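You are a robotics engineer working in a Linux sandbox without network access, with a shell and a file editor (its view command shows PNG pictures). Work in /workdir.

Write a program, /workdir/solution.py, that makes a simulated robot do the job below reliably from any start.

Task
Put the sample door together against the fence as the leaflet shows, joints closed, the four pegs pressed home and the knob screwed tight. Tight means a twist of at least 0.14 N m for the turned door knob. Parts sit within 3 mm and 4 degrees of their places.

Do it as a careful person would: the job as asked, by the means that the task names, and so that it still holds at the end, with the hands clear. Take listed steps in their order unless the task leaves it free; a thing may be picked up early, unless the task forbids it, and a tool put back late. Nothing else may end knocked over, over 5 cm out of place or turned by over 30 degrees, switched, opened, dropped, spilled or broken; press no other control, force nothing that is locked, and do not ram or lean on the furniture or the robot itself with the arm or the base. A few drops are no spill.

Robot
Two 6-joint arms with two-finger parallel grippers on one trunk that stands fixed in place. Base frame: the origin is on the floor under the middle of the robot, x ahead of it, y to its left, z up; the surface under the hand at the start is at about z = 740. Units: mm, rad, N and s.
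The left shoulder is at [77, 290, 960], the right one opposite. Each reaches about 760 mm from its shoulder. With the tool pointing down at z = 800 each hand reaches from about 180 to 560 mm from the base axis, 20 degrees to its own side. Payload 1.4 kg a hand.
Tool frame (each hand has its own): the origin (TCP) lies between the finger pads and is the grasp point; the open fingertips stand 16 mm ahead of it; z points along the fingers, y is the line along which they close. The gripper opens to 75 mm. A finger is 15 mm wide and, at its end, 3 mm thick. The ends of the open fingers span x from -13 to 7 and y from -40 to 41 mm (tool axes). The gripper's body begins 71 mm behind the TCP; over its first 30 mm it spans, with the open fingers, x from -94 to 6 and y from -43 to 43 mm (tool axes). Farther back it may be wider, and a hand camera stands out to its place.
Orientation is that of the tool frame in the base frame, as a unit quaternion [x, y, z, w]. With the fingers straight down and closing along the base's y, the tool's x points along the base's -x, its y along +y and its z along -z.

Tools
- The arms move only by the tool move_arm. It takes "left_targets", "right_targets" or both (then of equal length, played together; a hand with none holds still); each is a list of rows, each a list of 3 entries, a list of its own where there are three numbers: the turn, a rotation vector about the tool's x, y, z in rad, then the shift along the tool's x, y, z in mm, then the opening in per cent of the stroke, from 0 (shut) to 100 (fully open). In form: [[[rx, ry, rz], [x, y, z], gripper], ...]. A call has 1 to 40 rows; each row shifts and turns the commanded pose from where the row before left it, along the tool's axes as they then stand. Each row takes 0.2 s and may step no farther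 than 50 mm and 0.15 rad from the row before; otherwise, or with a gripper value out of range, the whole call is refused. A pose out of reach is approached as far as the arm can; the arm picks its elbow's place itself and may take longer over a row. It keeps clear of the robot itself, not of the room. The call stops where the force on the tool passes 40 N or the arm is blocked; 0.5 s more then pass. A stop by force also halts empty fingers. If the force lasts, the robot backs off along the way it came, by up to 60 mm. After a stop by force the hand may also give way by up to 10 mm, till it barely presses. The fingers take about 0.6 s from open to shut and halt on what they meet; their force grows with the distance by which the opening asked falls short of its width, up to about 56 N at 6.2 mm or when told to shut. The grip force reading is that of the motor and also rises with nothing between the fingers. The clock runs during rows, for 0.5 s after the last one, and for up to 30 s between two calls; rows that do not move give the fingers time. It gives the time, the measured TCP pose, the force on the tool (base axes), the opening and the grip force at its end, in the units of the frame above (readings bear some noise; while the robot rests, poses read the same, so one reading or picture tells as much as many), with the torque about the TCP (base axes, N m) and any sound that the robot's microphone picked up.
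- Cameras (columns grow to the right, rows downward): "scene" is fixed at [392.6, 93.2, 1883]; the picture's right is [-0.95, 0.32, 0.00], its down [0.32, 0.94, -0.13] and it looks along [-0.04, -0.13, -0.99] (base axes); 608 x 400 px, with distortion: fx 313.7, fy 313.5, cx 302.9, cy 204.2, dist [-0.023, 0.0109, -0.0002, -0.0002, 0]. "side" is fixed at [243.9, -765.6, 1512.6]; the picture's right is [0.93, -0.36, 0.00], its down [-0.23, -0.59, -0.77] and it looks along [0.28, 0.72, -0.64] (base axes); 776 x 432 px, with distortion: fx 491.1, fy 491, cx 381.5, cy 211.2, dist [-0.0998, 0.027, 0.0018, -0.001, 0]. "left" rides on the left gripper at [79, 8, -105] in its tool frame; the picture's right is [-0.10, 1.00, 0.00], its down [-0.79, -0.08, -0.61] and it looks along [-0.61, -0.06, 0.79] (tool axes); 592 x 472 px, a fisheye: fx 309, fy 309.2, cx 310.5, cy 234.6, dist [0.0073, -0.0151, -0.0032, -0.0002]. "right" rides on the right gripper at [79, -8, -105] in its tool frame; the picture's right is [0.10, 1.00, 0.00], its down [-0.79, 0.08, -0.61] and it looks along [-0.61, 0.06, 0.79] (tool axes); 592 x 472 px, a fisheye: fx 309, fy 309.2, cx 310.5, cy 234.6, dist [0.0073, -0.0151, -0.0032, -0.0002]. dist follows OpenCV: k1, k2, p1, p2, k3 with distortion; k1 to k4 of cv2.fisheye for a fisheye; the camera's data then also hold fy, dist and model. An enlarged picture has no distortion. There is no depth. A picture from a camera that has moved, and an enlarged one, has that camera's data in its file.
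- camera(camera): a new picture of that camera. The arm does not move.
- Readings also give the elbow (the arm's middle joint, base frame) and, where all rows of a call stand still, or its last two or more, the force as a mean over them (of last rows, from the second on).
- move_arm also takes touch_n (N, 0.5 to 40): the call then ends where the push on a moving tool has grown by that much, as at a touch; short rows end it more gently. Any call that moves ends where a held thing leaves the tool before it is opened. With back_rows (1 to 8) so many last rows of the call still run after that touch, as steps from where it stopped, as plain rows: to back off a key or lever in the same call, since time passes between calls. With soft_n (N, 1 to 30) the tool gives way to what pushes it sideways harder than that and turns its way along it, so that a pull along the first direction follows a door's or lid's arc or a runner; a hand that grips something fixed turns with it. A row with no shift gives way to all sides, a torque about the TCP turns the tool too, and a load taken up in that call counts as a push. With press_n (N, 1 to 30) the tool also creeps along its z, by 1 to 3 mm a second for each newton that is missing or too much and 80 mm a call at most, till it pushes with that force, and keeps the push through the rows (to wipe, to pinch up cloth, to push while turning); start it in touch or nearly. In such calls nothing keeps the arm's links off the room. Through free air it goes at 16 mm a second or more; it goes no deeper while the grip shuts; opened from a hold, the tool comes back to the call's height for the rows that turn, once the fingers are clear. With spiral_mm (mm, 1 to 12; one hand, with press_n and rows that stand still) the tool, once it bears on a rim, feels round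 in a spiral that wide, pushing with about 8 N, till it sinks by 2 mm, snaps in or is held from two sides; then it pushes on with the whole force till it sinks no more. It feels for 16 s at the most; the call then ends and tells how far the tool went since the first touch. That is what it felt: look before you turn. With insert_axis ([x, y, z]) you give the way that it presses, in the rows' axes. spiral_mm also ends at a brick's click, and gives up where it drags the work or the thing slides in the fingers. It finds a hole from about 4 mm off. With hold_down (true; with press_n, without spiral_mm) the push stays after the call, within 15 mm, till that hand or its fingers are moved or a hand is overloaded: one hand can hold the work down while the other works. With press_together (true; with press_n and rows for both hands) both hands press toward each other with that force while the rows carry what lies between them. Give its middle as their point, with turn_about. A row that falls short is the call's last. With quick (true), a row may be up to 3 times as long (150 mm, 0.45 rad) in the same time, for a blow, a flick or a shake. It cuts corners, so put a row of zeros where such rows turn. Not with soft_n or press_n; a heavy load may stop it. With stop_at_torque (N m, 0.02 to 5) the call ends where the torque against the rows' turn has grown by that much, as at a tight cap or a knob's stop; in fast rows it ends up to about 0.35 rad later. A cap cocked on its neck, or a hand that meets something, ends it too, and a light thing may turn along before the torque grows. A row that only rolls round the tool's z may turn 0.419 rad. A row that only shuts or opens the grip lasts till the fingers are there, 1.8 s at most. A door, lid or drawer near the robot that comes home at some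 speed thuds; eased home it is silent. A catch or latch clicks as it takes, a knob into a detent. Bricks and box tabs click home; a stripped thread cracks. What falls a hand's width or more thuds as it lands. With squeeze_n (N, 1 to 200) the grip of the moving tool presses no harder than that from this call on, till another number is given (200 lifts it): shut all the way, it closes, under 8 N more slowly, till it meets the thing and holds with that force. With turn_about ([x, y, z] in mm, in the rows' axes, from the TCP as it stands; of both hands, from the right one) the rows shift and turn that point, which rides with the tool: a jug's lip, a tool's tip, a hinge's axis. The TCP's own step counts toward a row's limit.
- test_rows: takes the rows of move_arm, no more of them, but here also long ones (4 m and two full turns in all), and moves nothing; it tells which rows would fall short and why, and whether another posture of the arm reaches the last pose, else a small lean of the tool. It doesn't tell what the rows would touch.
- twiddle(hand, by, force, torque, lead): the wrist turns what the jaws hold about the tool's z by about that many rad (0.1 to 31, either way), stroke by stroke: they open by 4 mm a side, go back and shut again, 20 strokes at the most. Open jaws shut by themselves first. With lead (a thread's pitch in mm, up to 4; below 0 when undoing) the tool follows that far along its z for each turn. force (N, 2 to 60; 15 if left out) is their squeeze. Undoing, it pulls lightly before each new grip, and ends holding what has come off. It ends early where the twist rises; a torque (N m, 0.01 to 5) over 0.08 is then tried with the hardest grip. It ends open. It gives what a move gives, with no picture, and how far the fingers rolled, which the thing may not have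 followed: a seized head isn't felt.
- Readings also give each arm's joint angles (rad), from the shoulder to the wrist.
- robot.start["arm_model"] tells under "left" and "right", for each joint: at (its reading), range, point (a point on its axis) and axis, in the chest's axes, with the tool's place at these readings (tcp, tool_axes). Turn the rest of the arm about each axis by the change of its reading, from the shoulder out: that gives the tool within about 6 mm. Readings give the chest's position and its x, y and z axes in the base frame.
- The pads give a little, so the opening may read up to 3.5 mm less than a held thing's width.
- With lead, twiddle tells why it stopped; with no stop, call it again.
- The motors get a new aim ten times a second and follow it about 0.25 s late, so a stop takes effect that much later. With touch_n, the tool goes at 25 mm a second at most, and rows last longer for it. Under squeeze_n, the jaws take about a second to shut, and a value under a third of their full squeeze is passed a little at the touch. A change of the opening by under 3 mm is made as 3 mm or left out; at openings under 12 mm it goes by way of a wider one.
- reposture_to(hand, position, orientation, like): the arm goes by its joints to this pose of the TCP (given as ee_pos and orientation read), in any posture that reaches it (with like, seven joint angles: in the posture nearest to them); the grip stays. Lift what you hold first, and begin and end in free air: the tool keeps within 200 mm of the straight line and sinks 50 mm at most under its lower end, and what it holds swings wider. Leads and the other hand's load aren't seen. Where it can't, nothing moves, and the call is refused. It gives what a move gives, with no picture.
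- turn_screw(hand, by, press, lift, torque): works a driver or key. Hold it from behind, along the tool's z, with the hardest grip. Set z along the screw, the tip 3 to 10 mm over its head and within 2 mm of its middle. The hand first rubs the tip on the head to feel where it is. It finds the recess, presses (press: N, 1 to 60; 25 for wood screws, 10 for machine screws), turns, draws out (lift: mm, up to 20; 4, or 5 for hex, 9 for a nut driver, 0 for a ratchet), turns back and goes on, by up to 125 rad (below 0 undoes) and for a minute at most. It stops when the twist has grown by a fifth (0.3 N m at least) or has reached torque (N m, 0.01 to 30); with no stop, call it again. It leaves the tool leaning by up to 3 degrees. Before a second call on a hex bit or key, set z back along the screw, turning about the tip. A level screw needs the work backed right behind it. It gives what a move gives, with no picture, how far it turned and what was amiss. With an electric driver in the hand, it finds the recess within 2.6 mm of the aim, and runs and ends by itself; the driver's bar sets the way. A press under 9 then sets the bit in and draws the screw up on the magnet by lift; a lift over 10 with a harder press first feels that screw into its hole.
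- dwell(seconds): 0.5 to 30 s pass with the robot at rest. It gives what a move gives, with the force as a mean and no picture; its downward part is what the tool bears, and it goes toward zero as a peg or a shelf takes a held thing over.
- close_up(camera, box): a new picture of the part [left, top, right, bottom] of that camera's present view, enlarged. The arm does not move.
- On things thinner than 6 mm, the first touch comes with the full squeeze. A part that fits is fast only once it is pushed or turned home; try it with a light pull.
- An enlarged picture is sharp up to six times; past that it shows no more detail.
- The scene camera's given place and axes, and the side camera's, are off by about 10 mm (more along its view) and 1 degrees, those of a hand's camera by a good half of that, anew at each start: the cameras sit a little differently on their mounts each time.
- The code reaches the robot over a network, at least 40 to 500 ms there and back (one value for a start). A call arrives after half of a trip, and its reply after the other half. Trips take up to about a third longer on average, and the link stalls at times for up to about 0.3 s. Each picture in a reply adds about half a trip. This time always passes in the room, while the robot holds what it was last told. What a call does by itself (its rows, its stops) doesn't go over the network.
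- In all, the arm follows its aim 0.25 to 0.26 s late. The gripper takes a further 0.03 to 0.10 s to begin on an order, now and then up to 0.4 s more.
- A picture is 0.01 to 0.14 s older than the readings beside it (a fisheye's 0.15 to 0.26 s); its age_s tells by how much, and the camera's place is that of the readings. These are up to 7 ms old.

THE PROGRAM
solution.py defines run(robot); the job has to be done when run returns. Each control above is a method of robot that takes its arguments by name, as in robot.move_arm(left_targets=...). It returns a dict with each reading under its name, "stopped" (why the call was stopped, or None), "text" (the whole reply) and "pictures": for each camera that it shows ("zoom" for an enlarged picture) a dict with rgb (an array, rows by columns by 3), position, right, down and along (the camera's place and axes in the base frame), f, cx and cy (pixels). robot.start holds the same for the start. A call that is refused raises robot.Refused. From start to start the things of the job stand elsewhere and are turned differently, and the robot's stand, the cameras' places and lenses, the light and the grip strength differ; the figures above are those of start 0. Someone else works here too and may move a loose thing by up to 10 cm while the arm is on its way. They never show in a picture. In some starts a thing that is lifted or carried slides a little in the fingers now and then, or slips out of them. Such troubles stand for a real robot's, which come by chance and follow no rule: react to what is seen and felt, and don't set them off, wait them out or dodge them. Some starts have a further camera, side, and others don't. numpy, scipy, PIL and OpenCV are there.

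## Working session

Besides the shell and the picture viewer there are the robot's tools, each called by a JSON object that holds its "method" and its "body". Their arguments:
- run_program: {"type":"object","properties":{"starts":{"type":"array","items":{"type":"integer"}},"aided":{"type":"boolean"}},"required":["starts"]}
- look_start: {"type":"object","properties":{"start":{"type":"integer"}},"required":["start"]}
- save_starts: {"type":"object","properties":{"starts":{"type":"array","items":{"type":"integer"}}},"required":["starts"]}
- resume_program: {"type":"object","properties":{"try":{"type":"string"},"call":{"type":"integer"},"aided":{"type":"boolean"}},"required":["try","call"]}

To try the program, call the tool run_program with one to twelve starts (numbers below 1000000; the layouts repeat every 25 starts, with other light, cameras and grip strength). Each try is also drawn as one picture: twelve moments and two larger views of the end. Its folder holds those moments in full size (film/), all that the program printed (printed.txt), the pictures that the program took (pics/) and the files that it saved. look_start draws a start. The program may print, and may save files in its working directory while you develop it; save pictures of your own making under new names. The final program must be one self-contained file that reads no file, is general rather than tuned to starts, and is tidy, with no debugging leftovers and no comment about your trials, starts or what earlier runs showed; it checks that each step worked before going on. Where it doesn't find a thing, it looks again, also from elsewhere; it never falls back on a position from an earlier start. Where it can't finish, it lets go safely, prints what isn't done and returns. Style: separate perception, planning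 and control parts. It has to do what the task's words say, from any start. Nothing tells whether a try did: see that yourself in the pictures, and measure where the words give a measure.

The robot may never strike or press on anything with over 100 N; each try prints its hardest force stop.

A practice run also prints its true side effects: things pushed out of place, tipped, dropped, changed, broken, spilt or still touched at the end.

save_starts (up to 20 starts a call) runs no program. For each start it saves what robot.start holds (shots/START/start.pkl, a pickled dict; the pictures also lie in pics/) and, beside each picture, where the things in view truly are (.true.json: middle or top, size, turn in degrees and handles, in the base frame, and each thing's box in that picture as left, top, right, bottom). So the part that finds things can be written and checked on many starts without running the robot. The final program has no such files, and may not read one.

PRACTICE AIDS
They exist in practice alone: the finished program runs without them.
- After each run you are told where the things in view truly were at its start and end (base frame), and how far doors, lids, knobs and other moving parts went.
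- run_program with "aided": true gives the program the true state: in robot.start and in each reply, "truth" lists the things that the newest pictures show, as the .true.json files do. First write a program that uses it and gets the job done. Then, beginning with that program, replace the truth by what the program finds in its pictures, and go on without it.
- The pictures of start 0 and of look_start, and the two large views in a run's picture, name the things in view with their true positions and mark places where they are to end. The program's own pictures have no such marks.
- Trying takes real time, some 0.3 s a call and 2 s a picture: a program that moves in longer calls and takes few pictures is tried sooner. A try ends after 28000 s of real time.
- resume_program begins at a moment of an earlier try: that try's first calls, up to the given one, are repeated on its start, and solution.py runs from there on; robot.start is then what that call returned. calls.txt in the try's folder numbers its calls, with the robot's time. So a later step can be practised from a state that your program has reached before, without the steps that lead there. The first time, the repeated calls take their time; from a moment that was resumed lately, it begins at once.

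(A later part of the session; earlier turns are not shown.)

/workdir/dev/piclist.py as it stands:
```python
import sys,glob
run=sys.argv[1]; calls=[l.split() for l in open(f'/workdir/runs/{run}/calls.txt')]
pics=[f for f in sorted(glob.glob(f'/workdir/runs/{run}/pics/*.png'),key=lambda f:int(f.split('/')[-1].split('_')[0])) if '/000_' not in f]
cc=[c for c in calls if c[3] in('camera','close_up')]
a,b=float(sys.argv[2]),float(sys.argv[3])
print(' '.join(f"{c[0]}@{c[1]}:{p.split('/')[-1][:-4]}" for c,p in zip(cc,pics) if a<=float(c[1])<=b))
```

View /tmp/ends.png

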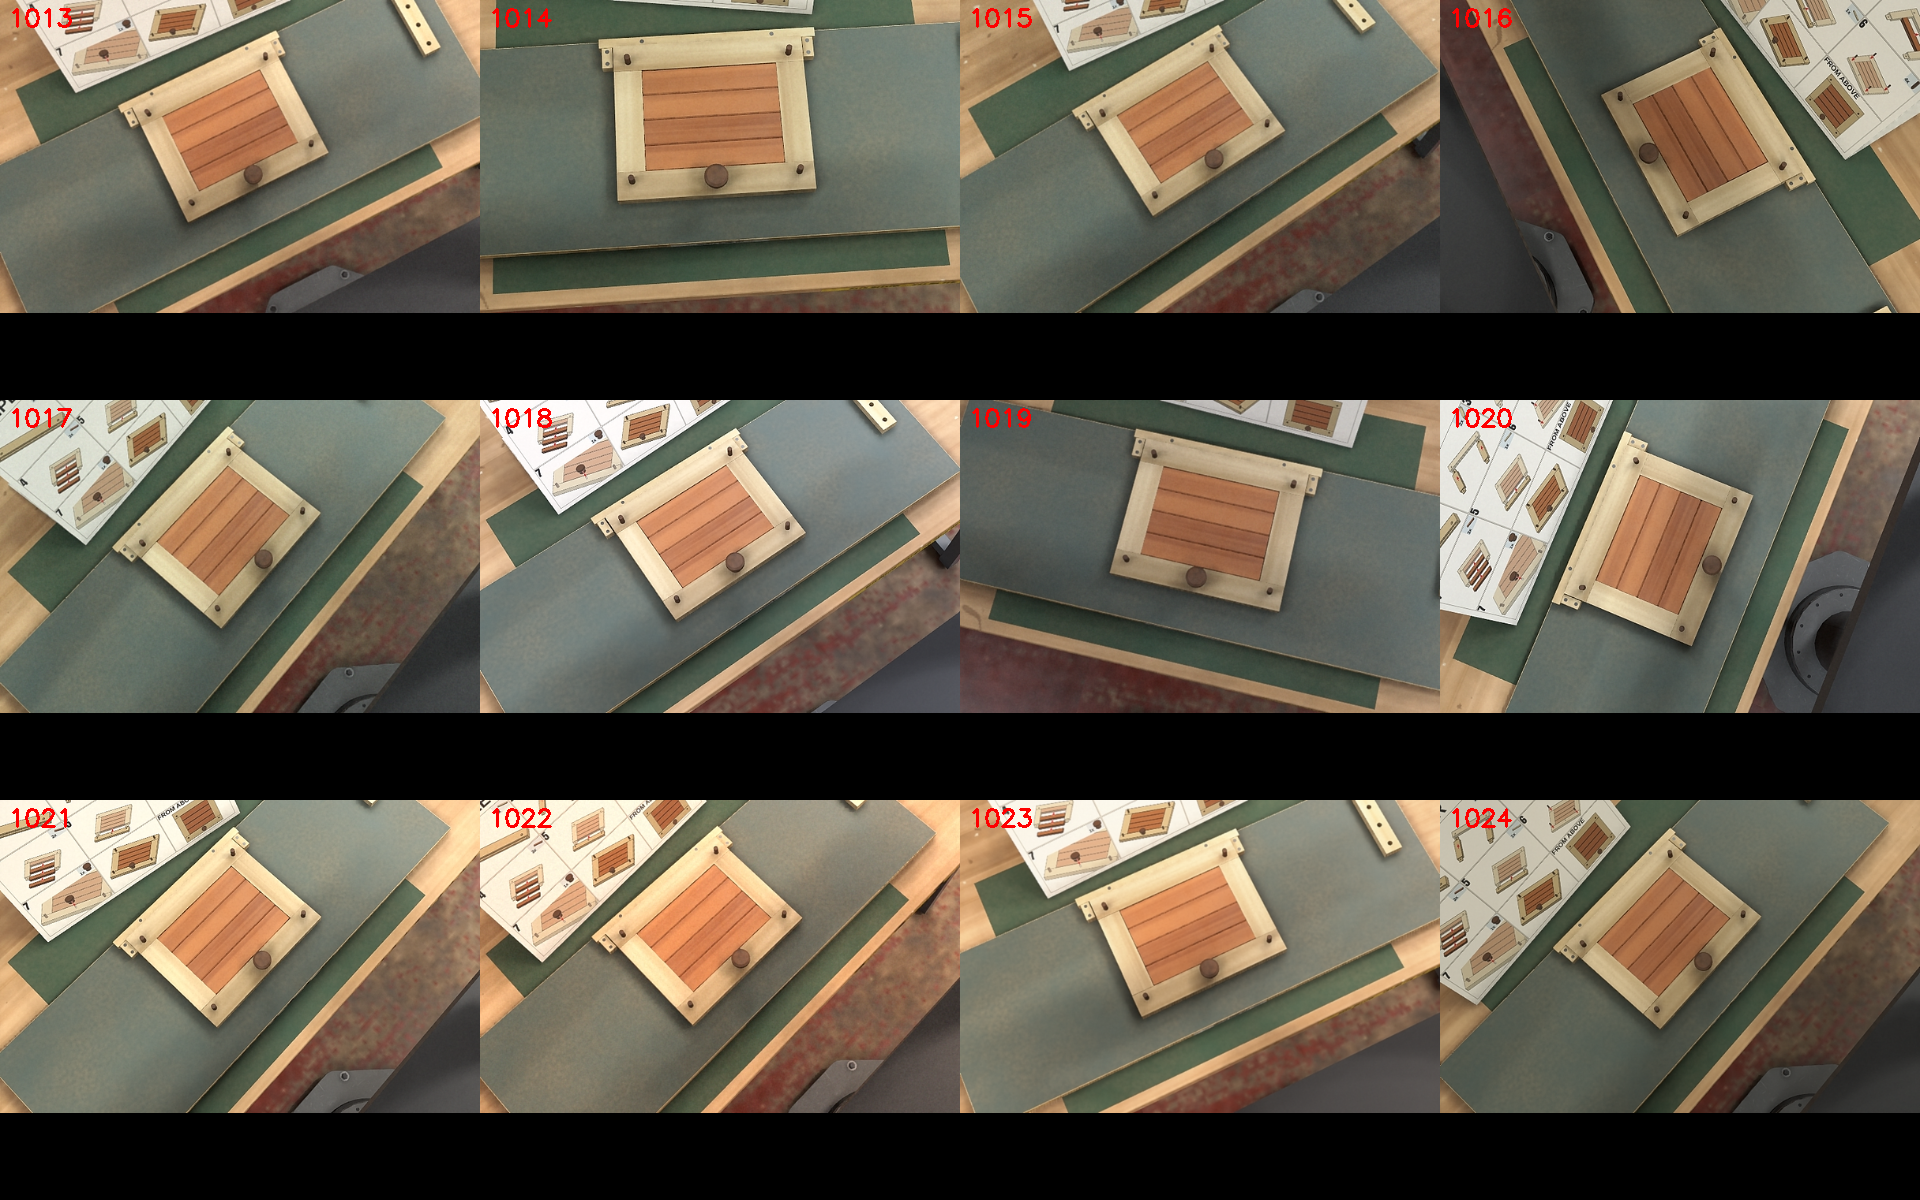

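{"method": "run_program", "body": {"starts": [1000,1001,1002,1003,1004,1005,1006,1007,1008,1009,1010,1011]}}

```text
start 1000: the program ran to its end; ended at 1498 s after 786 calls; force stops 0; side effects: none; picture: runs/062_start1000/film.png
truly, at the start (base frame, mm): tongued stile middle [344.0, -275.0, 771.0], turned 90.0 degrees; tenoned rail middle [500.0, -185.0, 766.0], turned -90.0 degrees; tenoned rail middle [600.0, -297.0, 766.0], turned -94.0 degrees; tongued board middle [350.0, 325.0, 766.0], turned -90.0 degrees; tongued board middle [424.0, 325.0, 766.0], turned -90.0 degrees; tongued board middle [498.0, 325.0, 766.0], turned -90.0 degrees; tongued board middle [572.0, 325.0, 766.0], turned -90.0 degrees; walnut peg middle [465.0, -355.0, 776.0], turned 0.0 degrees; walnut peg middle [503.0, -355.0, 776.0], turned 0.0 degrees; walnut peg middle [541.0, -355.0, 776.0], turned 0.0 degrees; walnut peg middle [579.0, -355.0, 776.0], turned 0.0 degrees; turned door knob middle [419.0, -318.0, 771.0], turned 63.0 degrees; sample door kit board middle [460.0, 20.0, 755.0], turned -90.0 degrees; grooved stile middle [572.0, 20.0, 766.0], turned -90.0 degrees
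truly, at the end (base frame, mm): tongued stile middle [393.0, 20.0, 771.0], turned 90.0 degrees; tenoned rail middle [481.0, -90.0, 766.0], turned -90.0 degrees; tenoned rail middle [481.0, 132.0, 766.0], turned 90.0 degrees; tongued board middle [538.0, 22.0, 766.0], turned -90.0 degrees; tongued board middle [502.0, 21.0, 766.0], turned -90.0 degrees; tongued board middle [466.0, 21.0, 766.0], turned -90.0 degrees; tongued board middle [430.0, 21.0, 766.0], turned -90.0 degrees; walnut peg middle [567.0, -89.0, 777.0], turned 34.0 degrees; walnut peg middle [567.0, 131.0, 777.0], turned 112.0 degrees; walnut peg middle [396.0, -90.0, 777.0], turned 42.0 degrees; walnut peg middle [396.0, 130.0, 777.0], turned 61.0 degrees; turned door knob middle [390.0, 20.0, 789.0], turned -145.0 degrees
The door is finished.

start 1001: the program ran to its end; ended at 1466 s after 874 calls; force stops 0; side effects: none; picture: runs/062_start1001/film.png
truly, at the start (base frame, mm): tongued stile middle [344.0, -275.0, 771.0], turned 90.0 degrees; tenoned rail middle [500.0, -185.0, 766.0], turned -90.0 degrees; tenoned rail middle [500.0, -260.0, 766.0], turned -90.0 degrees; tongued board middle [288.0, 405.0, 755.0], turned 83.0 degrees; tongued board middle [424.0, 325.0, 766.0], turned -90.0 degrees; tongued board middle [498.0, 325.0, 766.0], turned -90.0 degrees; tongued board middle [572.0, 325.0, 766.0], turned -90.0 degrees; walnut peg middle [465.0, -355.0, 776.0], turned 0.0 degrees; walnut peg middle [503.0, -355.0, 776.0], turned 0.0 degrees; walnut peg middle [541.0, -355.0, 776.0], turned 0.0 degrees; walnut peg middle [579.0, -355.0, 776.0], turned 0.0 degrees; turned door knob middle [447.0, -310.0, 771.0], turned 170.0 degrees; sample door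 kit board middle [460.0, 20.0, 755.0], turned -90.0 degrees; grooved stile middle [572.0, 20.0, 766.0], turned -90.0 degrees
truly, at the end (base frame, mm): tongued stile middle [393.0, 19.0, 771.0], turned 90.0 degrees; tenoned rail middle [481.0, 131.0, 766.0], turned 90.0 degrees; tenoned rail middle [481.0, -91.0, 766.0], turned -90.0 degrees; tongued board middle [466.0, 20.0, 766.0], turned -90.0 degrees; tongued board middle [538.0, 20.0, 766.0], turned -90.0 degrees; tongued board middle [502.0, 20.0, 766.0], turned -90.0 degrees; tongued board middle [430.0, 20.0, 766.0], turned -90.0 degrees; walnut peg middle [567.0, -90.0, 777.0], turned 34.0 degrees; walnut peg middle [567.0, 130.0, 777.0], turned 52.0 degrees; walnut peg middle [396.0, -91.0, 777.0], turned 42.0 degrees; walnut peg middle [396.0, 129.0, 777.0], turned 65.0 degrees; turned door knob middle [390.0, 19.0, 789.0], turned -31.0 degrees
While laying board 1: the frame isn't where it was.
The door is finished.

start 1002: the program ran to its end; ended at 1613 s after 919 calls; force stops 0; side effects: none; picture: runs/062_start1002/film.png
truly, at the start (base frame, mm): tongued stile middle [364.0, -322.0, 771.0], turned -94.0 degrees; tenoned rail middle [550.0, -235.0, 766.0], turned -90.0 degrees; tenoned rail middle [550.0, -310.0, 766.0], turned -90.0 degrees; tongued board middle [391.0, 231.0, 766.0], turned -82.0 degrees; tongued board middle [474.0, 275.0, 766.0], turned -90.0 degrees; tongued board middle [548.0, 275.0, 766.0], turned -90.0 degrees; tongued board middle [622.0, 275.0, 766.0], turned -90.0 degrees; walnut peg middle [515.0, -405.0, 776.0], turned 0.0 degrees; walnut peg middle [553.0, -405.0, 776.0], turned 0.0 degrees; walnut peg middle [591.0,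 -405.0, 776.0], turned 0.0 degrees; walnut peg middle [629.0, -405.0, 776.0], turned 0.0 degrees; turned door knob middle [431.0, -370.0, 771.0], turned -124.0 degrees; sample door kit board middle [510.0, -30.0, 755.0], turned -90.0 degrees; grooved stile middle [622.0, -30.0, 766.0], turned -90.0 degrees
truly, at the end (base frame, mm): tongued stile middle [443.0, -30.0, 771.0], turned 90.0 degrees; tenoned rail middle [531.0, 82.0, 766.0], turned 90.0 degrees; tenoned rail middle [531.0, -140.0, 766.0], turned -90.0 degrees; tongued board middle [588.0, -29.0, 766.0], turned -90.0 degrees; tongued board middle [552.0, -29.0, 766.0], turned -90.0 degrees; tongued board middle [516.0, -29.0, 766.0], turned -90.0 degrees; tongued board middle [480.0, -29.0, 766.0], turned -90.0 degrees; walnut peg middle [617.0, -140.0, 777.0], turned 30.0 degrees; walnut peg middle [617.0, 80.0, 777.0], turned 109.0 degrees; walnut peg middle [446.0, -140.0, 777.0], turned 40.0 degrees; walnut peg middle [446.0, 80.0, 777.0], turned 57.0 degrees; turned door knob middle [440.0, -30.0, 789.0], turned 32.0 degrees
The door is finished.

start 1003: the program ran to its end; ended at 1737 s after 966 calls; force stops 0; side effects: none; picture: runs/062_start1003/film.png
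truly, at the start (base frame, mm): tongued stile middle [375.0, -282.0, 771.0], turned 88.0 degrees; tenoned rail middle [550.0, -185.0, 766.0], turned -90.0 degrees; tenoned rail middle [550.0, -260.0, 766.0], turned -90.0 degrees; tongued board middle [381.0, 306.0, 766.0], turned 117.0 degrees; tongued board middle [479.0, 373.0, 766.0], turned -90.0 degrees; tongued board middle [548.0, 325.0, 766.0], turned -90.0 degrees; tongued board middle [622.0, 325.0, 766.0], turned -90.0 degrees; walnut peg middle [515.0, -355.0, 776.0], turned 0.0 degrees; walnut peg middle [553.0, -355.0, 776.0], turned 0.0 degrees; walnut peg middle [591.0, -355.0, 776.0], turned 0.0 degrees; walnut peg middle [629.0, -355.0, 776.0], turned 0.0 degrees; turned door knob middle [446.0, -312.0, 771.0], turned -101.0 degrees; sample door kit board middle [510.0, 20.0, 755.0], turned -90.0 degrees; grooved stile middle [622.0, 20.0, 766.0], turned -90.0 degrees
truly, at the end (base frame, mm): tongued stile middle [443.0, 19.0, 771.0], turned 90.0 degrees; tenoned rail middle [531.0, 130.0, 766.0], turned 90.0 degrees; tenoned rail middle [531.0, -92.0, 766.0], turned -90.0 degrees; tongued board middle [588.0, 19.0, 766.0], turned -90.0 degrees; tongued board middle [552.0, 19.0, 766.0], turned -90.0 degrees; tongued board middle [516.0, 19.0, 766.0], turned -90.0 degrees; tongued board middle [480.0, 19.0, 766.0], turned -90.0 degrees; walnut peg middle [617.0, 129.0, 777.0], turned 114.0 degrees; walnut peg middle [446.0, -91.0, 777.0], turned 39.0 degrees; walnut peg middle [446.0, 129.0, 777.0], turned 59.0 degrees; turned door knob middle [440.0, 19.0, 789.0], turned 58.0 degrees
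The door is finished.

start 1004: the program ran to its end; ended at 1693 s after 1010 calls; force stops 0; side effects: none; picture: runs/062_start1004/film.png
truly, at the start (base frame, mm): tongued stile middle [387.0, -305.0, 771.0], turned 86.0 degrees; tenoned rail middle [550.0, -185.0, 766.0], turned -90.0 degrees; tenoned rail middle [563.0, -274.0, 766.0], turned -106.0 degrees; tongued board middle [400.0, 325.0, 766.0], turned -90.0 degrees; tongued board middle [474.0, 325.0, 766.0], turned -90.0 degrees; tongued board middle [548.0, 325.0, 766.0], turned -90.0 degrees; tongued board middle [622.0, 325.0, 766.0], turned -90.0 degrees; walnut peg middle [515.0, -355.0, 776.0], turned 0.0 degrees; walnut peg middle [553.0, -355.0, 776.0], turned 0.0 degrees; walnut peg middle [591.0, -355.0, 776.0], turned 0.0 degrees; walnut peg middle [629.0, -355.0, 776.0], turned 0.0 degrees; turned door knob middle [481.0, -354.0, 771.0], turned -86.0 degrees; sample door kit board middle [510.0, 20.0, 755.0], turned -90.0 degrees; grooved stile middle [622.0, 20.0, 766.0], turned -90.0 degrees
truly, at the end (base frame, mm): tongued stile middle [443.0, 19.0, 771.0], turned 90.0 degrees; tenoned rail middle [531.0, -92.0, 766.0], turned -90.0 degrees; tenoned rail middle [531.0, 130.0, 766.0], turned 90.0 degrees; tongued board middle [588.0, 19.0, 766.0], turned -90.0 degrees; tongued board middle [552.0, 20.0, 766.0], turned -90.0 degrees; tongued board middle [516.0, 20.0, 766.0], turned -90.0 degrees; tongued board middle [480.0, 20.0, 766.0], turned -90.0 degrees; walnut peg middle [617.0, -91.0, 777.0], turned 35.0 degrees; walnut peg middle [617.0, 129.0, 777.0], turned 106.0 degrees; walnut peg middle [446.0, -91.0, 777.0], turned 40.0 degrees;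 walnut peg middle [446.0, 129.0, 777.0], turned 62.0 degrees; turned door knob middle [440.0, 19.0, 789.0], turned 77.0 degrees
While laying board 3: the kit doesn't show as expected in the left camera.
While pressing peg 1 home: the peg hasn't snapped in.
While pressing peg 1 home: the peg hasn't snapped in.
The door is finished.

start 1005: the program ran to its end; ended at 1574 s after 732 calls; force stops 0; side effects: none; picture: runs/062_start1005/film.png
truly, at the start (base frame, mm): tongued stile middle [344.0, -425.0, 771.0], turned 90.0 degrees; tenoned rail middle [500.0, -335.0, 766.0], turned -90.0 degrees; tenoned rail middle [604.0, -425.0, 766.0], turned 106.0 degrees; tongued board middle [314.0, 223.0, 766.0], turned -75.0 degrees; tongued board middle [424.0, 175.0, 766.0], turned -90.0 degrees; tongued board middle [490.0, 156.0, 766.0], turned -93.0 degrees; tongued board middle [572.0, 175.0, 766.0], turned -90.0 degrees; walnut peg middle [465.0, -505.0, 776.0], turned 0.0 degrees; walnut peg middle [503.0, -505.0, 776.0], turned 0.0 degrees; walnut peg middle [541.0, -505.0, 776.0], turned 0.0 degrees; walnut peg middle [579.0, -505.0, 776.0], turned 0.0 degrees; turned door knob middle [429.0, -444.0, 771.0], turned -123.0 degrees; sample door kit board middle [460.0, -130.0, 755.0], turned -90.0 degrees; grooved stile middle [572.0, -130.0, 766.0], turned -90.0 degrees
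truly, at the end (base frame, mm): tongued stile middle [393.0, -132.0, 771.0], turned 90.0 degrees; tenoned rail middle [481.0, -242.0, 766.0], turned -90.0 degrees; tenoned rail middle [481.0, -20.0, 766.0], turned 90.0 degrees; tongued board middle [430.0, -132.0, 766.0], turned -90.0 degrees; tongued board middle [538.0, -131.0, 766.0], turned -90.0 degrees; tongued board middle [502.0, -131.0, 766.0], turned -90.0 degrees; tongued board middle [466.0, -132.0, 766.0], turned -90.0 degrees; walnut peg middle [567.0, -241.0, 777.0], turned 32.0 degrees; walnut peg middle [567.0, -21.0, 777.0], turned 50.0 degrees; walnut peg middle [396.0, -242.0, 777.0], turned 33.0 degrees; walnut peg middle [396.0, -22.0, 777.0], turned 57.0 degrees; turned door knob middle [390.0, -132.0, 789.0], turned 42.0 degrees
truly, parts that move: brown carton left bottom flap turns from 90 (shut) to 0 (open) degrees: 0 at the start, 0 to 0 on the way, 0 at the end; brown carton front bottom flap turns from 90 (shut) to 0 (open) degrees: 0 at the start, 0 to 0 on the way, 0 at the end
The door is finished.

start 1006: the program ran to its end; ended at 1694 s after 814 calls; force stops 0; side effects: none; picture: runs/062_start1006/film.png
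truly, at the start (base frame, mm): tongued stile middle [344.0, -325.0, 771.0], turned 90.0 degrees; tenoned rail middle [500.0, -235.0, 766.0], turned -90.0 degrees; tenoned rail middle [500.0, -310.0, 766.0], turned -90.0 degrees; tongued board middle [354.0, 177.0, 766.0], turned -96.0 degrees; tongued board middle [424.0, 275.0, 766.0], turned -90.0 degrees; tongued board middle [498.0, 275.0, 766.0], turned -90.0 degrees; tongued board middle [572.0, 275.0, 766.0], turned -90.0 degrees; walnut peg middle [465.0, -405.0, 776.0], turned 0.0 degrees; walnut peg middle [503.0, -405.0, 776.0], turned 0.0 degrees; walnut peg middle [541.0, -405.0, 776.0], turned 0.0 degrees; walnut peg middle [579.0, -405.0, 776.0], turned 0.0 degrees; turned door knob middle [422.0, -364.0, 771.0], turned -117.0 degrees; sample door kit board middle [460.0, -30.0, 755.0], turned -90.0 degrees; grooved stile middle [572.0, -30.0, 766.0], turned -90.0 degrees
truly, at the end (base frame, mm): tongued stile middle [392.0, -31.0, 771.0], turned 90.0 degrees; tenoned rail middle [481.0, 80.0, 766.0], turned 90.0 degrees; tenoned rail middle [481.0, -142.0, 766.0], turned -90.0 degrees; tongued board middle [537.0, -31.0, 766.0], turned -90.0 degrees; tongued board middle [501.0, -32.0, 766.0], turned -90.0 degrees; tongued board middle [465.0, -32.0, 766.0], turned -90.0 degrees; tongued board middle [429.0, -32.0, 766.0], turned -90.0 degrees; walnut peg middle [567.0, -141.0, 777.0], turned 33.0 degrees; walnut peg middle [567.0, 79.0, 777.0], turned 52.0 degrees; walnut peg middle [396.0, -141.0, 777.0], turned 39.0 degrees; walnut peg middle [396.0, 79.0, 777.0], turned 62.0 degrees; turned door knob middle [390.0, -31.0, 789.0], turned 47.0 degrees
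The door is finished.

start 1007: the program ran to its end; ended at 1528 s after 752 calls; force stops 0; side effects: none; picture: runs/062_start1007/film.png
truly, at the start (base frame, mm): tongued stile middle [394.0, -375.0, 771.0], turned 90.0 degrees; tenoned rail middle [550.0, -285.0, 766.0], turned -90.0 degrees; tenoned rail middle [550.0, -360.0, 766.0], turned -90.0 degrees; tongued board middle [370.0, 223.0, 766.0], turned -107.0 degrees; tongued board middle [474.0, 225.0, 766.0], turned -90.0 degrees; tongued board middle [548.0, 225.0, 766.0], turned -90.0 degrees; tongued board middle [622.0, 225.0, 766.0], turned -90.0 degrees; walnut peg middle [515.0, -455.0, 776.0], turned 0.0 degrees; walnut peg middle [553.0, -455.0, 776.0], turned 0.0 degrees; walnut peg middle [591.0, -455.0, 776.0], turned 0.0 degrees; walnut peg middle [629.0, -455.0, 776.0], turned 0.0 degrees; turned door knob middle [493.0, -492.0, 771.0], turned 75.0 degrees; sample door kit board middle [510.0, -80.0, 755.0], turned -90.0 degrees; grooved stile middle [622.0, -80.0, 766.0], turned -90.0 degrees
truly, at the end (base frame, mm): tongued stile middle [442.0, -80.0, 771.0], turned 90.0 degrees; tenoned rail middle [531.0, 32.0, 766.0], turned 90.0 degrees; tenoned rail middle [531.0, -190.0, 766.0], turned -90.0 degrees; tongued board middle [587.0, -79.0, 766.0], turned -90.0 degrees; tongued board middle [551.0, -79.0, 766.0], turned -90.0 degrees; tongued board middle [515.0, -79.0, 766.0], turned -90.0 degrees; tongued board middle [479.0, -79.0, 766.0], turned -90.0 degrees; walnut peg middle [616.0, -189.0, 777.0], turned 30.0 degrees; walnut peg middle [616.0, 31.0, 777.0], turned 48.0 degrees; walnut peg middle [446.0, -190.0, 777.0], turned 33.0 degrees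; walnut peg middle [445.0, 30.0, 777.0], turned 56.0 degrees; turned door knob middle [439.0, -80.0, 789.0], turned -87.0 degrees
The door is finished.

start 1008: the program ran to its end; ended at 1705 s after 800 calls; force stops 0; side effects: none; picture: runs/062_start1008/film.png
truly, at the start (base frame, mm): tongued stile middle [394.0, -375.0, 771.0], turned 90.0 degrees; tenoned rail middle [550.0, -285.0, 766.0], turned -90.0 degrees; tenoned rail middle [550.0, -360.0, 766.0], turned -90.0 degrees; tongued board middle [352.0, -65.0, 763.0], turned -73.0 degrees; tongued board middle [474.0, 225.0, 766.0], turned -90.0 degrees; tongued board middle [548.0, 225.0, 766.0], turned -90.0 degrees; tongued board middle [622.0, 225.0, 766.0], turned -90.0 degrees; walnut peg middle [515.0, -455.0, 776.0], turned 0.0 degrees; walnut peg middle [553.0, -455.0, 776.0], turned 0.0 degrees; walnut peg middle [591.0, -455.0, 776.0], turned 0.0 degrees; walnut peg middle [629.0, -455.0, 776.0], turned 0.0 degrees; turned door knob middle [472.0, -463.0, 771.0], turned 116.0 degrees; sample door kit board middle [510.0, -80.0, 755.0], turned -90.0 degrees; grooved stile middle [622.0, -80.0, 766.0], turned -90.0 degrees
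truly, at the end (base frame, mm): tongued stile middle [443.0, -80.0, 771.0], turned 90.0 degrees; tenoned rail middle [531.0, 31.0, 766.0], turned 90.0 degrees; tenoned rail middle [531.0, -191.0, 766.0], turned -90.0 degrees; tongued board middle [588.0, -80.0, 766.0], turned -90.0 degrees; tongued board middle [552.0, -80.0, 766.0], turned -90.0 degrees; tongued board middle [516.0, -80.0, 766.0], turned -90.0 degrees; tongued board middle [480.0, -80.0, 766.0], turned -90.0 degrees; walnut peg middle [617.0, -190.0, 777.0], turned 27.0 degrees; walnut peg middle [617.0, 30.0, 777.0], turned 46.0 degrees; walnut peg middle [446.0, -190.0, 777.0], turned 30.0 degrees; walnut peg middle [446.0, 30.0, 777.0], turned 54.0 degrees; turned door knob middle [440.0, -80.0, 789.0], turned -82.0 degrees
While laying the left rail: the rail has gone from under the hand.
While laying the left rail: the left arm stopped short: stopped in row 6 (left hand): the held thing left the tool; the commanded pose is now the measured one.
While pressing peg 2 home: the peg hasn't snapped in.
The door is finished.

start 1009: the program ran to its end; ended at 1790 s after 969 calls; force stops 0; side effects: none; picture: runs/062_start1009/film.png
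truly, at the start (base frame, mm): tongued stile middle [394.0, -325.0, 771.0], turned 90.0 degrees; tenoned rail middle [550.0, -235.0, 766.0], turned -90.0 degrees; tenoned rail middle [550.0, -310.0, 766.0], turned -90.0 degrees; tongued board middle [400.0, 275.0, 766.0], turned -90.0 degrees; tongued board middle [474.0, 275.0, 766.0], turned -90.0 degrees; tongued board middle [560.0, 277.0, 766.0], turned 95.0 degrees; tongued board middle [622.0, 275.0, 766.0], turned -90.0 degrees; walnut peg middle [515.0, -405.0, 776.0], turned 0.0 degrees; walnut peg middle [553.0, -405.0, 776.0], turned 0.0 degrees; walnut peg middle [591.0, -405.0, 776.0], turned 0.0 degrees; walnut peg middle [629.0, -405.0, 776.0], turned 0.0 degrees; turned door knob middle [457.0, -381.0, 771.0], turned 119.0 degrees; sample door kit board middle [510.0, -30.0, 755.0], turned -90.0 degrees; grooved stile middle [622.0, -30.0, 766.0], turned -90.0 degrees
truly, at the end (base frame, mm): tongued stile middle [443.0, -30.0, 771.0], turned 90.0 degrees; tenoned rail middle [531.0, 81.0, 766.0], turned 90.0 degrees; tenoned rail middle [531.0, -141.0, 766.0], turned -90.0 degrees; tongued board middle [588.0, -30.0, 766.0], turned -90.0 degrees; tongued board middle [552.0, -30.0, 766.0], turned -90.0 degrees; tongued board middle [516.0, -29.0, 766.0], turned -90.0 degrees; tongued board middle [480.0, -29.0, 766.0], turned -90.0 degrees; walnut peg middle [617.0, -140.0, 777.0], turned 29.0 degrees; walnut peg middle [617.0, 80.0, 777.0], turned 110.0 degrees; walnut peg middle [446.0, -140.0, 777.0], turned 34.0 degrees; walnut peg middle [446.0, 80.0, 777.0], turned 59.0 degrees; turned door knob middle [440.0, -30.0, 789.0], turned -77.0 degrees
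While laying the left rail: the left hand is held back by [ 1. -1. -8.] mm.
While laying the left rail: the left hand is held back by [  3.  -3. -12.] mm.
While laying the left rail: the left hand is held back by [  4.  -3. -13.] mm.
The door is finished.

start 1010: the program ran to its end; ended at 1473 s after 844 calls; force stops 1, the hardest at 40 N; side effects: none; picture: runs/062_start1010/film.png
truly, at the start (base frame, mm): tongued stile middle [389.0, -381.0, 771.0], turned 88.0 degrees; tenoned rail middle [550.0, -235.0, 766.0], turned -90.0 degrees; tenoned rail middle [550.0, -310.0, 766.0], turned -90.0 degrees; tongued board middle [400.0, 275.0, 766.0], turned -90.0 degrees; tongued board middle [474.0, 275.0, 766.0], turned -90.0 degrees; tongued board middle [548.0, 275.0, 766.0], turned -90.0 degrees; tongued board middle [622.0, 275.0, 766.0], turned -90.0 degrees; walnut peg middle [515.0, -405.0, 776.0], turned 0.0 degrees; walnut peg middle [553.0, -405.0, 776.0], turned 0.0 degrees; walnut peg middle [591.0, -405.0, 776.0], turned 0.0 degrees; walnut peg middle [629.0, -405.0, 776.0], turned 0.0 degrees; turned door knob middle [468.0, -443.0, 771.0], turned -87.0 degrees; sample door kit board middle [510.0, -30.0, 755.0], turned -90.0 degrees; grooved stile middle [622.0, -30.0, 766.0], turned -90.0 degrees
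truly, at the end (base frame, mm): tongued stile middle [443.0, -31.0, 771.0], turned 90.0 degrees; tenoned rail middle [531.0, 80.0, 766.0], turned 90.0 degrees; tenoned rail middle [531.0, -142.0, 766.0], turned -90.0 degrees; tongued board middle [588.0, -31.0, 766.0], turned -90.0 degrees; tongued board middle [552.0, -31.0, 766.0], turned -90.0 degrees; tongued board middle [516.0, -32.0, 766.0], turned -90.0 degrees; tongued board middle [480.0, -32.0, 766.0], turned -90.0 degrees; walnut peg middle [617.0, -141.0, 777.0], turned 30.0 degrees; walnut peg middle [617.0, 79.0, 777.0], turned 48.0 degrees; walnut peg middle [447.0, -141.0, 778.0], turned 46.0 degrees; walnut peg middle [446.0, 79.0, 777.0], turned 59.0 degrees; turned door knob middle [440.0, -31.0, 789.0], turned 83.0 degrees
While pressing peg 3 home: the peg hasn't snapped in.
The door is finished.

start 1011: the program ran to its end; ended at 1446 s after 790 calls; force stops 1, the hardest at 42 N; side effects: none; picture: runs/062_start1011/film.png
truly, at the start (base frame, mm): tongued stile middle [344.0, -325.0, 771.0], turned 90.0 degrees; tenoned rail middle [500.0, -235.0, 766.0], turned -90.0 degrees; tenoned rail middle [500.0, -310.0, 766.0], turned -90.0 degrees; tongued board middle [350.0, 275.0, 766.0], turned -90.0 degrees; tongued board middle [424.0, 275.0, 766.0], turned -90.0 degrees; tongued board middle [498.0, 275.0, 766.0], turned -90.0 degrees; tongued board middle [572.0, 275.0, 766.0], turned -90.0 degrees; walnut peg middle [465.0, -405.0, 776.0], turned 0.0 degrees; walnut peg middle [503.0, -405.0, 776.0], turned 0.0 degrees; walnut peg middle [541.0, -405.0, 776.0], turned 0.0 degrees; walnut peg middle [579.0, -405.0, 776.0], turned 0.0 degrees; turned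 door knob middle [413.0, -386.0, 771.0], turned -163.0 degrees; sample door kit board middle [460.0, -30.0, 755.0], turned -90.0 degrees; grooved stile middle [572.0, -30.0, 766.0], turned -90.0 degrees
truly, at the end (base frame, mm): tongued stile middle [393.0, -31.0, 771.0], turned 90.0 degrees; tenoned rail middle [481.0, 80.0, 766.0], turned 90.0 degrees; tenoned rail middle [481.0, -142.0, 766.0], turned -90.0 degrees; tongued board middle [538.0, -30.0, 766.0], turned -90.0 degrees; tongued board middle [502.0, -30.0, 766.0], turned -90.0 degrees; tongued board middle [466.0, -30.0, 766.0], turned -90.0 degrees; tongued board middle [430.0, -30.0, 766.0], turned -90.0 degrees; walnut peg middle [567.0, -141.0, 777.0], turned 32.0 degrees; walnut peg middle [567.0, 79.0, 777.0], turned 52.0 degrees; walnut peg middle [396.0, -141.0, 777.0], turned 38.0 degrees; walnut peg middle [396.0, 79.0, 777.0], turned 62.0 degrees; turned door knob middle [390.0, -31.0, 789.0], turned -1.0 degrees
While pressing peg 3 home: the peg hasn't snapped in.
The door is finished.
```

```bash
cd /workdir && cmp solution.py dev/solution_061.py && echo same
python3 - <<'E'
import cv2, numpy as np, glob
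ims=[]
for s in range(1000,1012):
    fs=sorted(glob.glob(f'runs/062_start{s}/pics/*_zoom.png'),key=lambda f:int(f.split('/')[-1].split('_')[0]))
    i=cv2.imread(fs[-2]); i=cv2.resize(i,(440,int(i.shape[0]*440/i.shape[1])))[:287]
    i=cv2.copyMakeBorder(i,0,287-i.shape[0],0,0,cv2.BORDER_CONSTANT); cv2.putText(i,str(s),(8,26),0,0.8,(0,0,255),2); ims.append(i)
cv2.imwrite('/tmp/ends.png',np.vstack([np.hstack(ims[k:k+4]) for k in (0,4,8)]))
E
python3 dev/piclist.py 062_start1009 150 480 | tr ' ' '\n' | grep -v zoom | tr '\n' ' '
```

```text
same
73@156.3:091_left 75@162.6:094_left 77@167.6:096_left 79@173.4:099_left 82@192.8:103_right 85@208.7:107_left 88@212.9:111_left 91@217.1:114_left 95@227.1:119_left 98@232.0:122_left 110@246.5:135_left 111@247.6:136_left 113@251.7:138_left 116@256.1:142_left 128@272.3:155_left 130@279.0:157_scene 135@291.2:162_left 138@295.4:166_left 141@299.6:169_left 145@306.4:173_left 148@311.1:177_left 160@325.4:189_left 161@326.3:190_left 163@330.5:193_left 166@335.1:196_left 178@350.2:209_left 180@357.4:211_scene 185@369.1:216_left 188@372.9:219_left 191@377.7:223_left 195@384.1:227_left 198@388.8:230_left 210@403.2:243_left 211@404.2:244_left 213@408.2:246_left 216@412.8:249_left 228@427.8:262_left 230@435.0:264_scene 235@446.5:269_left 238@450.4:272_left 241@454.5:275_left 245@461.5:280_left 248@465.9:283_left 251@468.9:286_left 253@470.6:288_left 257@476.5:292_left 
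```

View /tmp/ends.png

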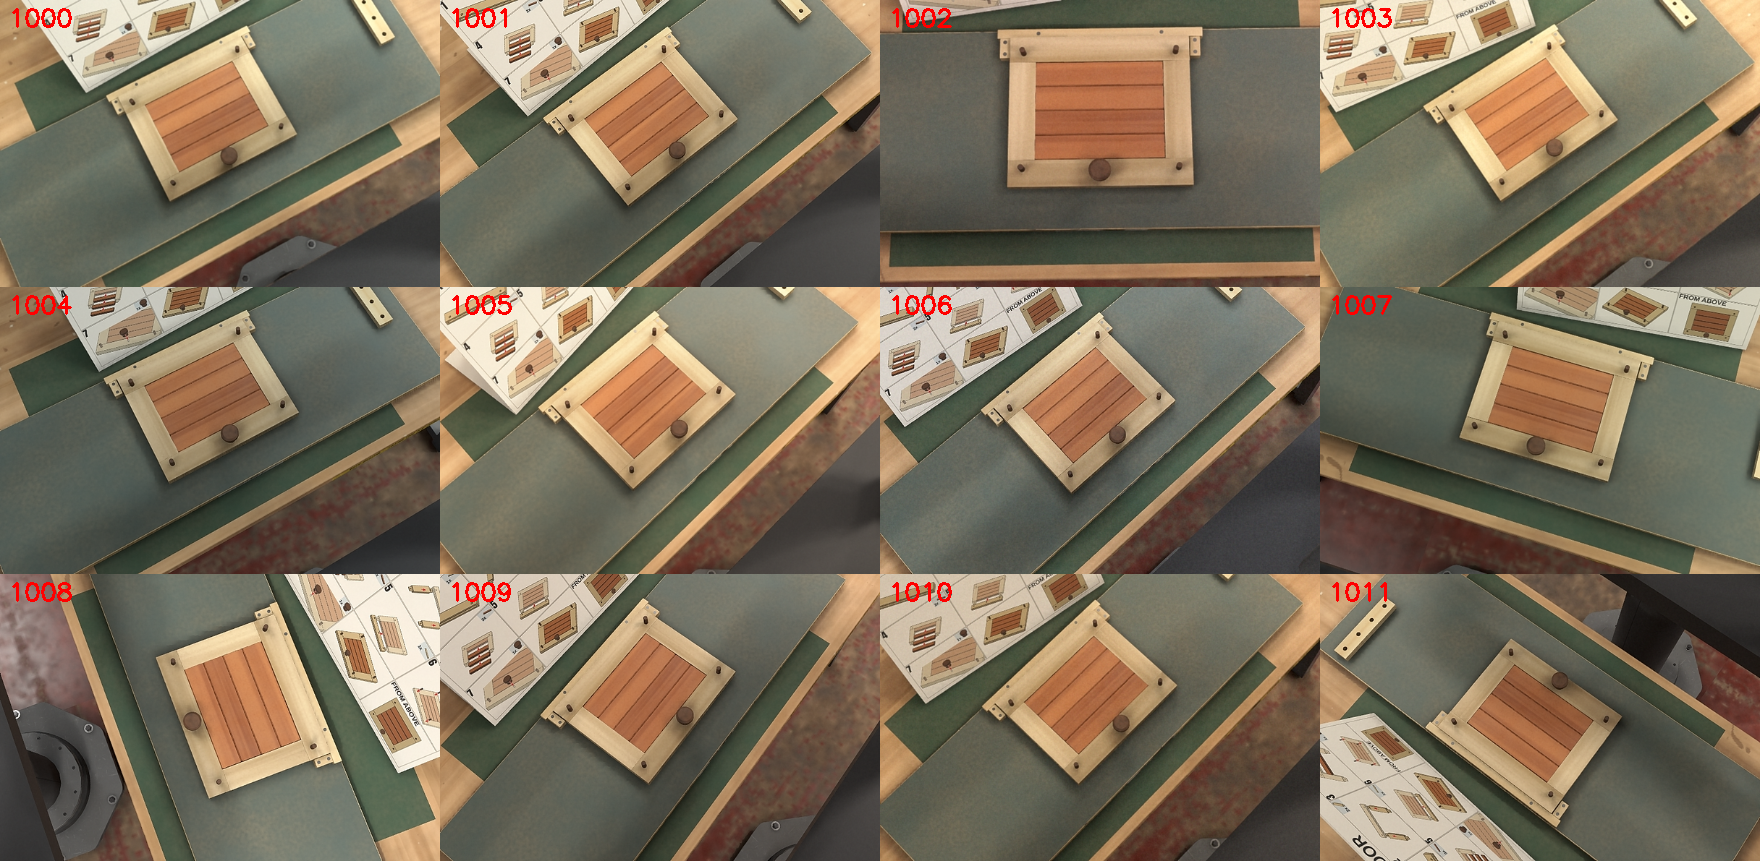

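```bash
cd /workdir && cmp solution.py dev/solution_061.py && echo same && python3 -m py_compile solution.py && echo compiles && wc -l solution.py && grep -nE "open\(|pickle|truth|np\.load|imread|imwrite|\.save\(" solution.py | head -20; grep -nE "^\s*(import|from) " solution.py
```

```text
same
compiles
3246 solution.py
2:import collections
3:import contextlib
4:import functools
5:import itertools
6:import math
8:import cv2
9:import numpy as np
10:from scipy.linalg import block_diag
11:from scipy.ndimage import percentile_filter
12:from scipy.spatial import ConvexHull, cKDTree
13:from scipy.spatial.transform import Rotation
14:from scipy.special import ndtr
```

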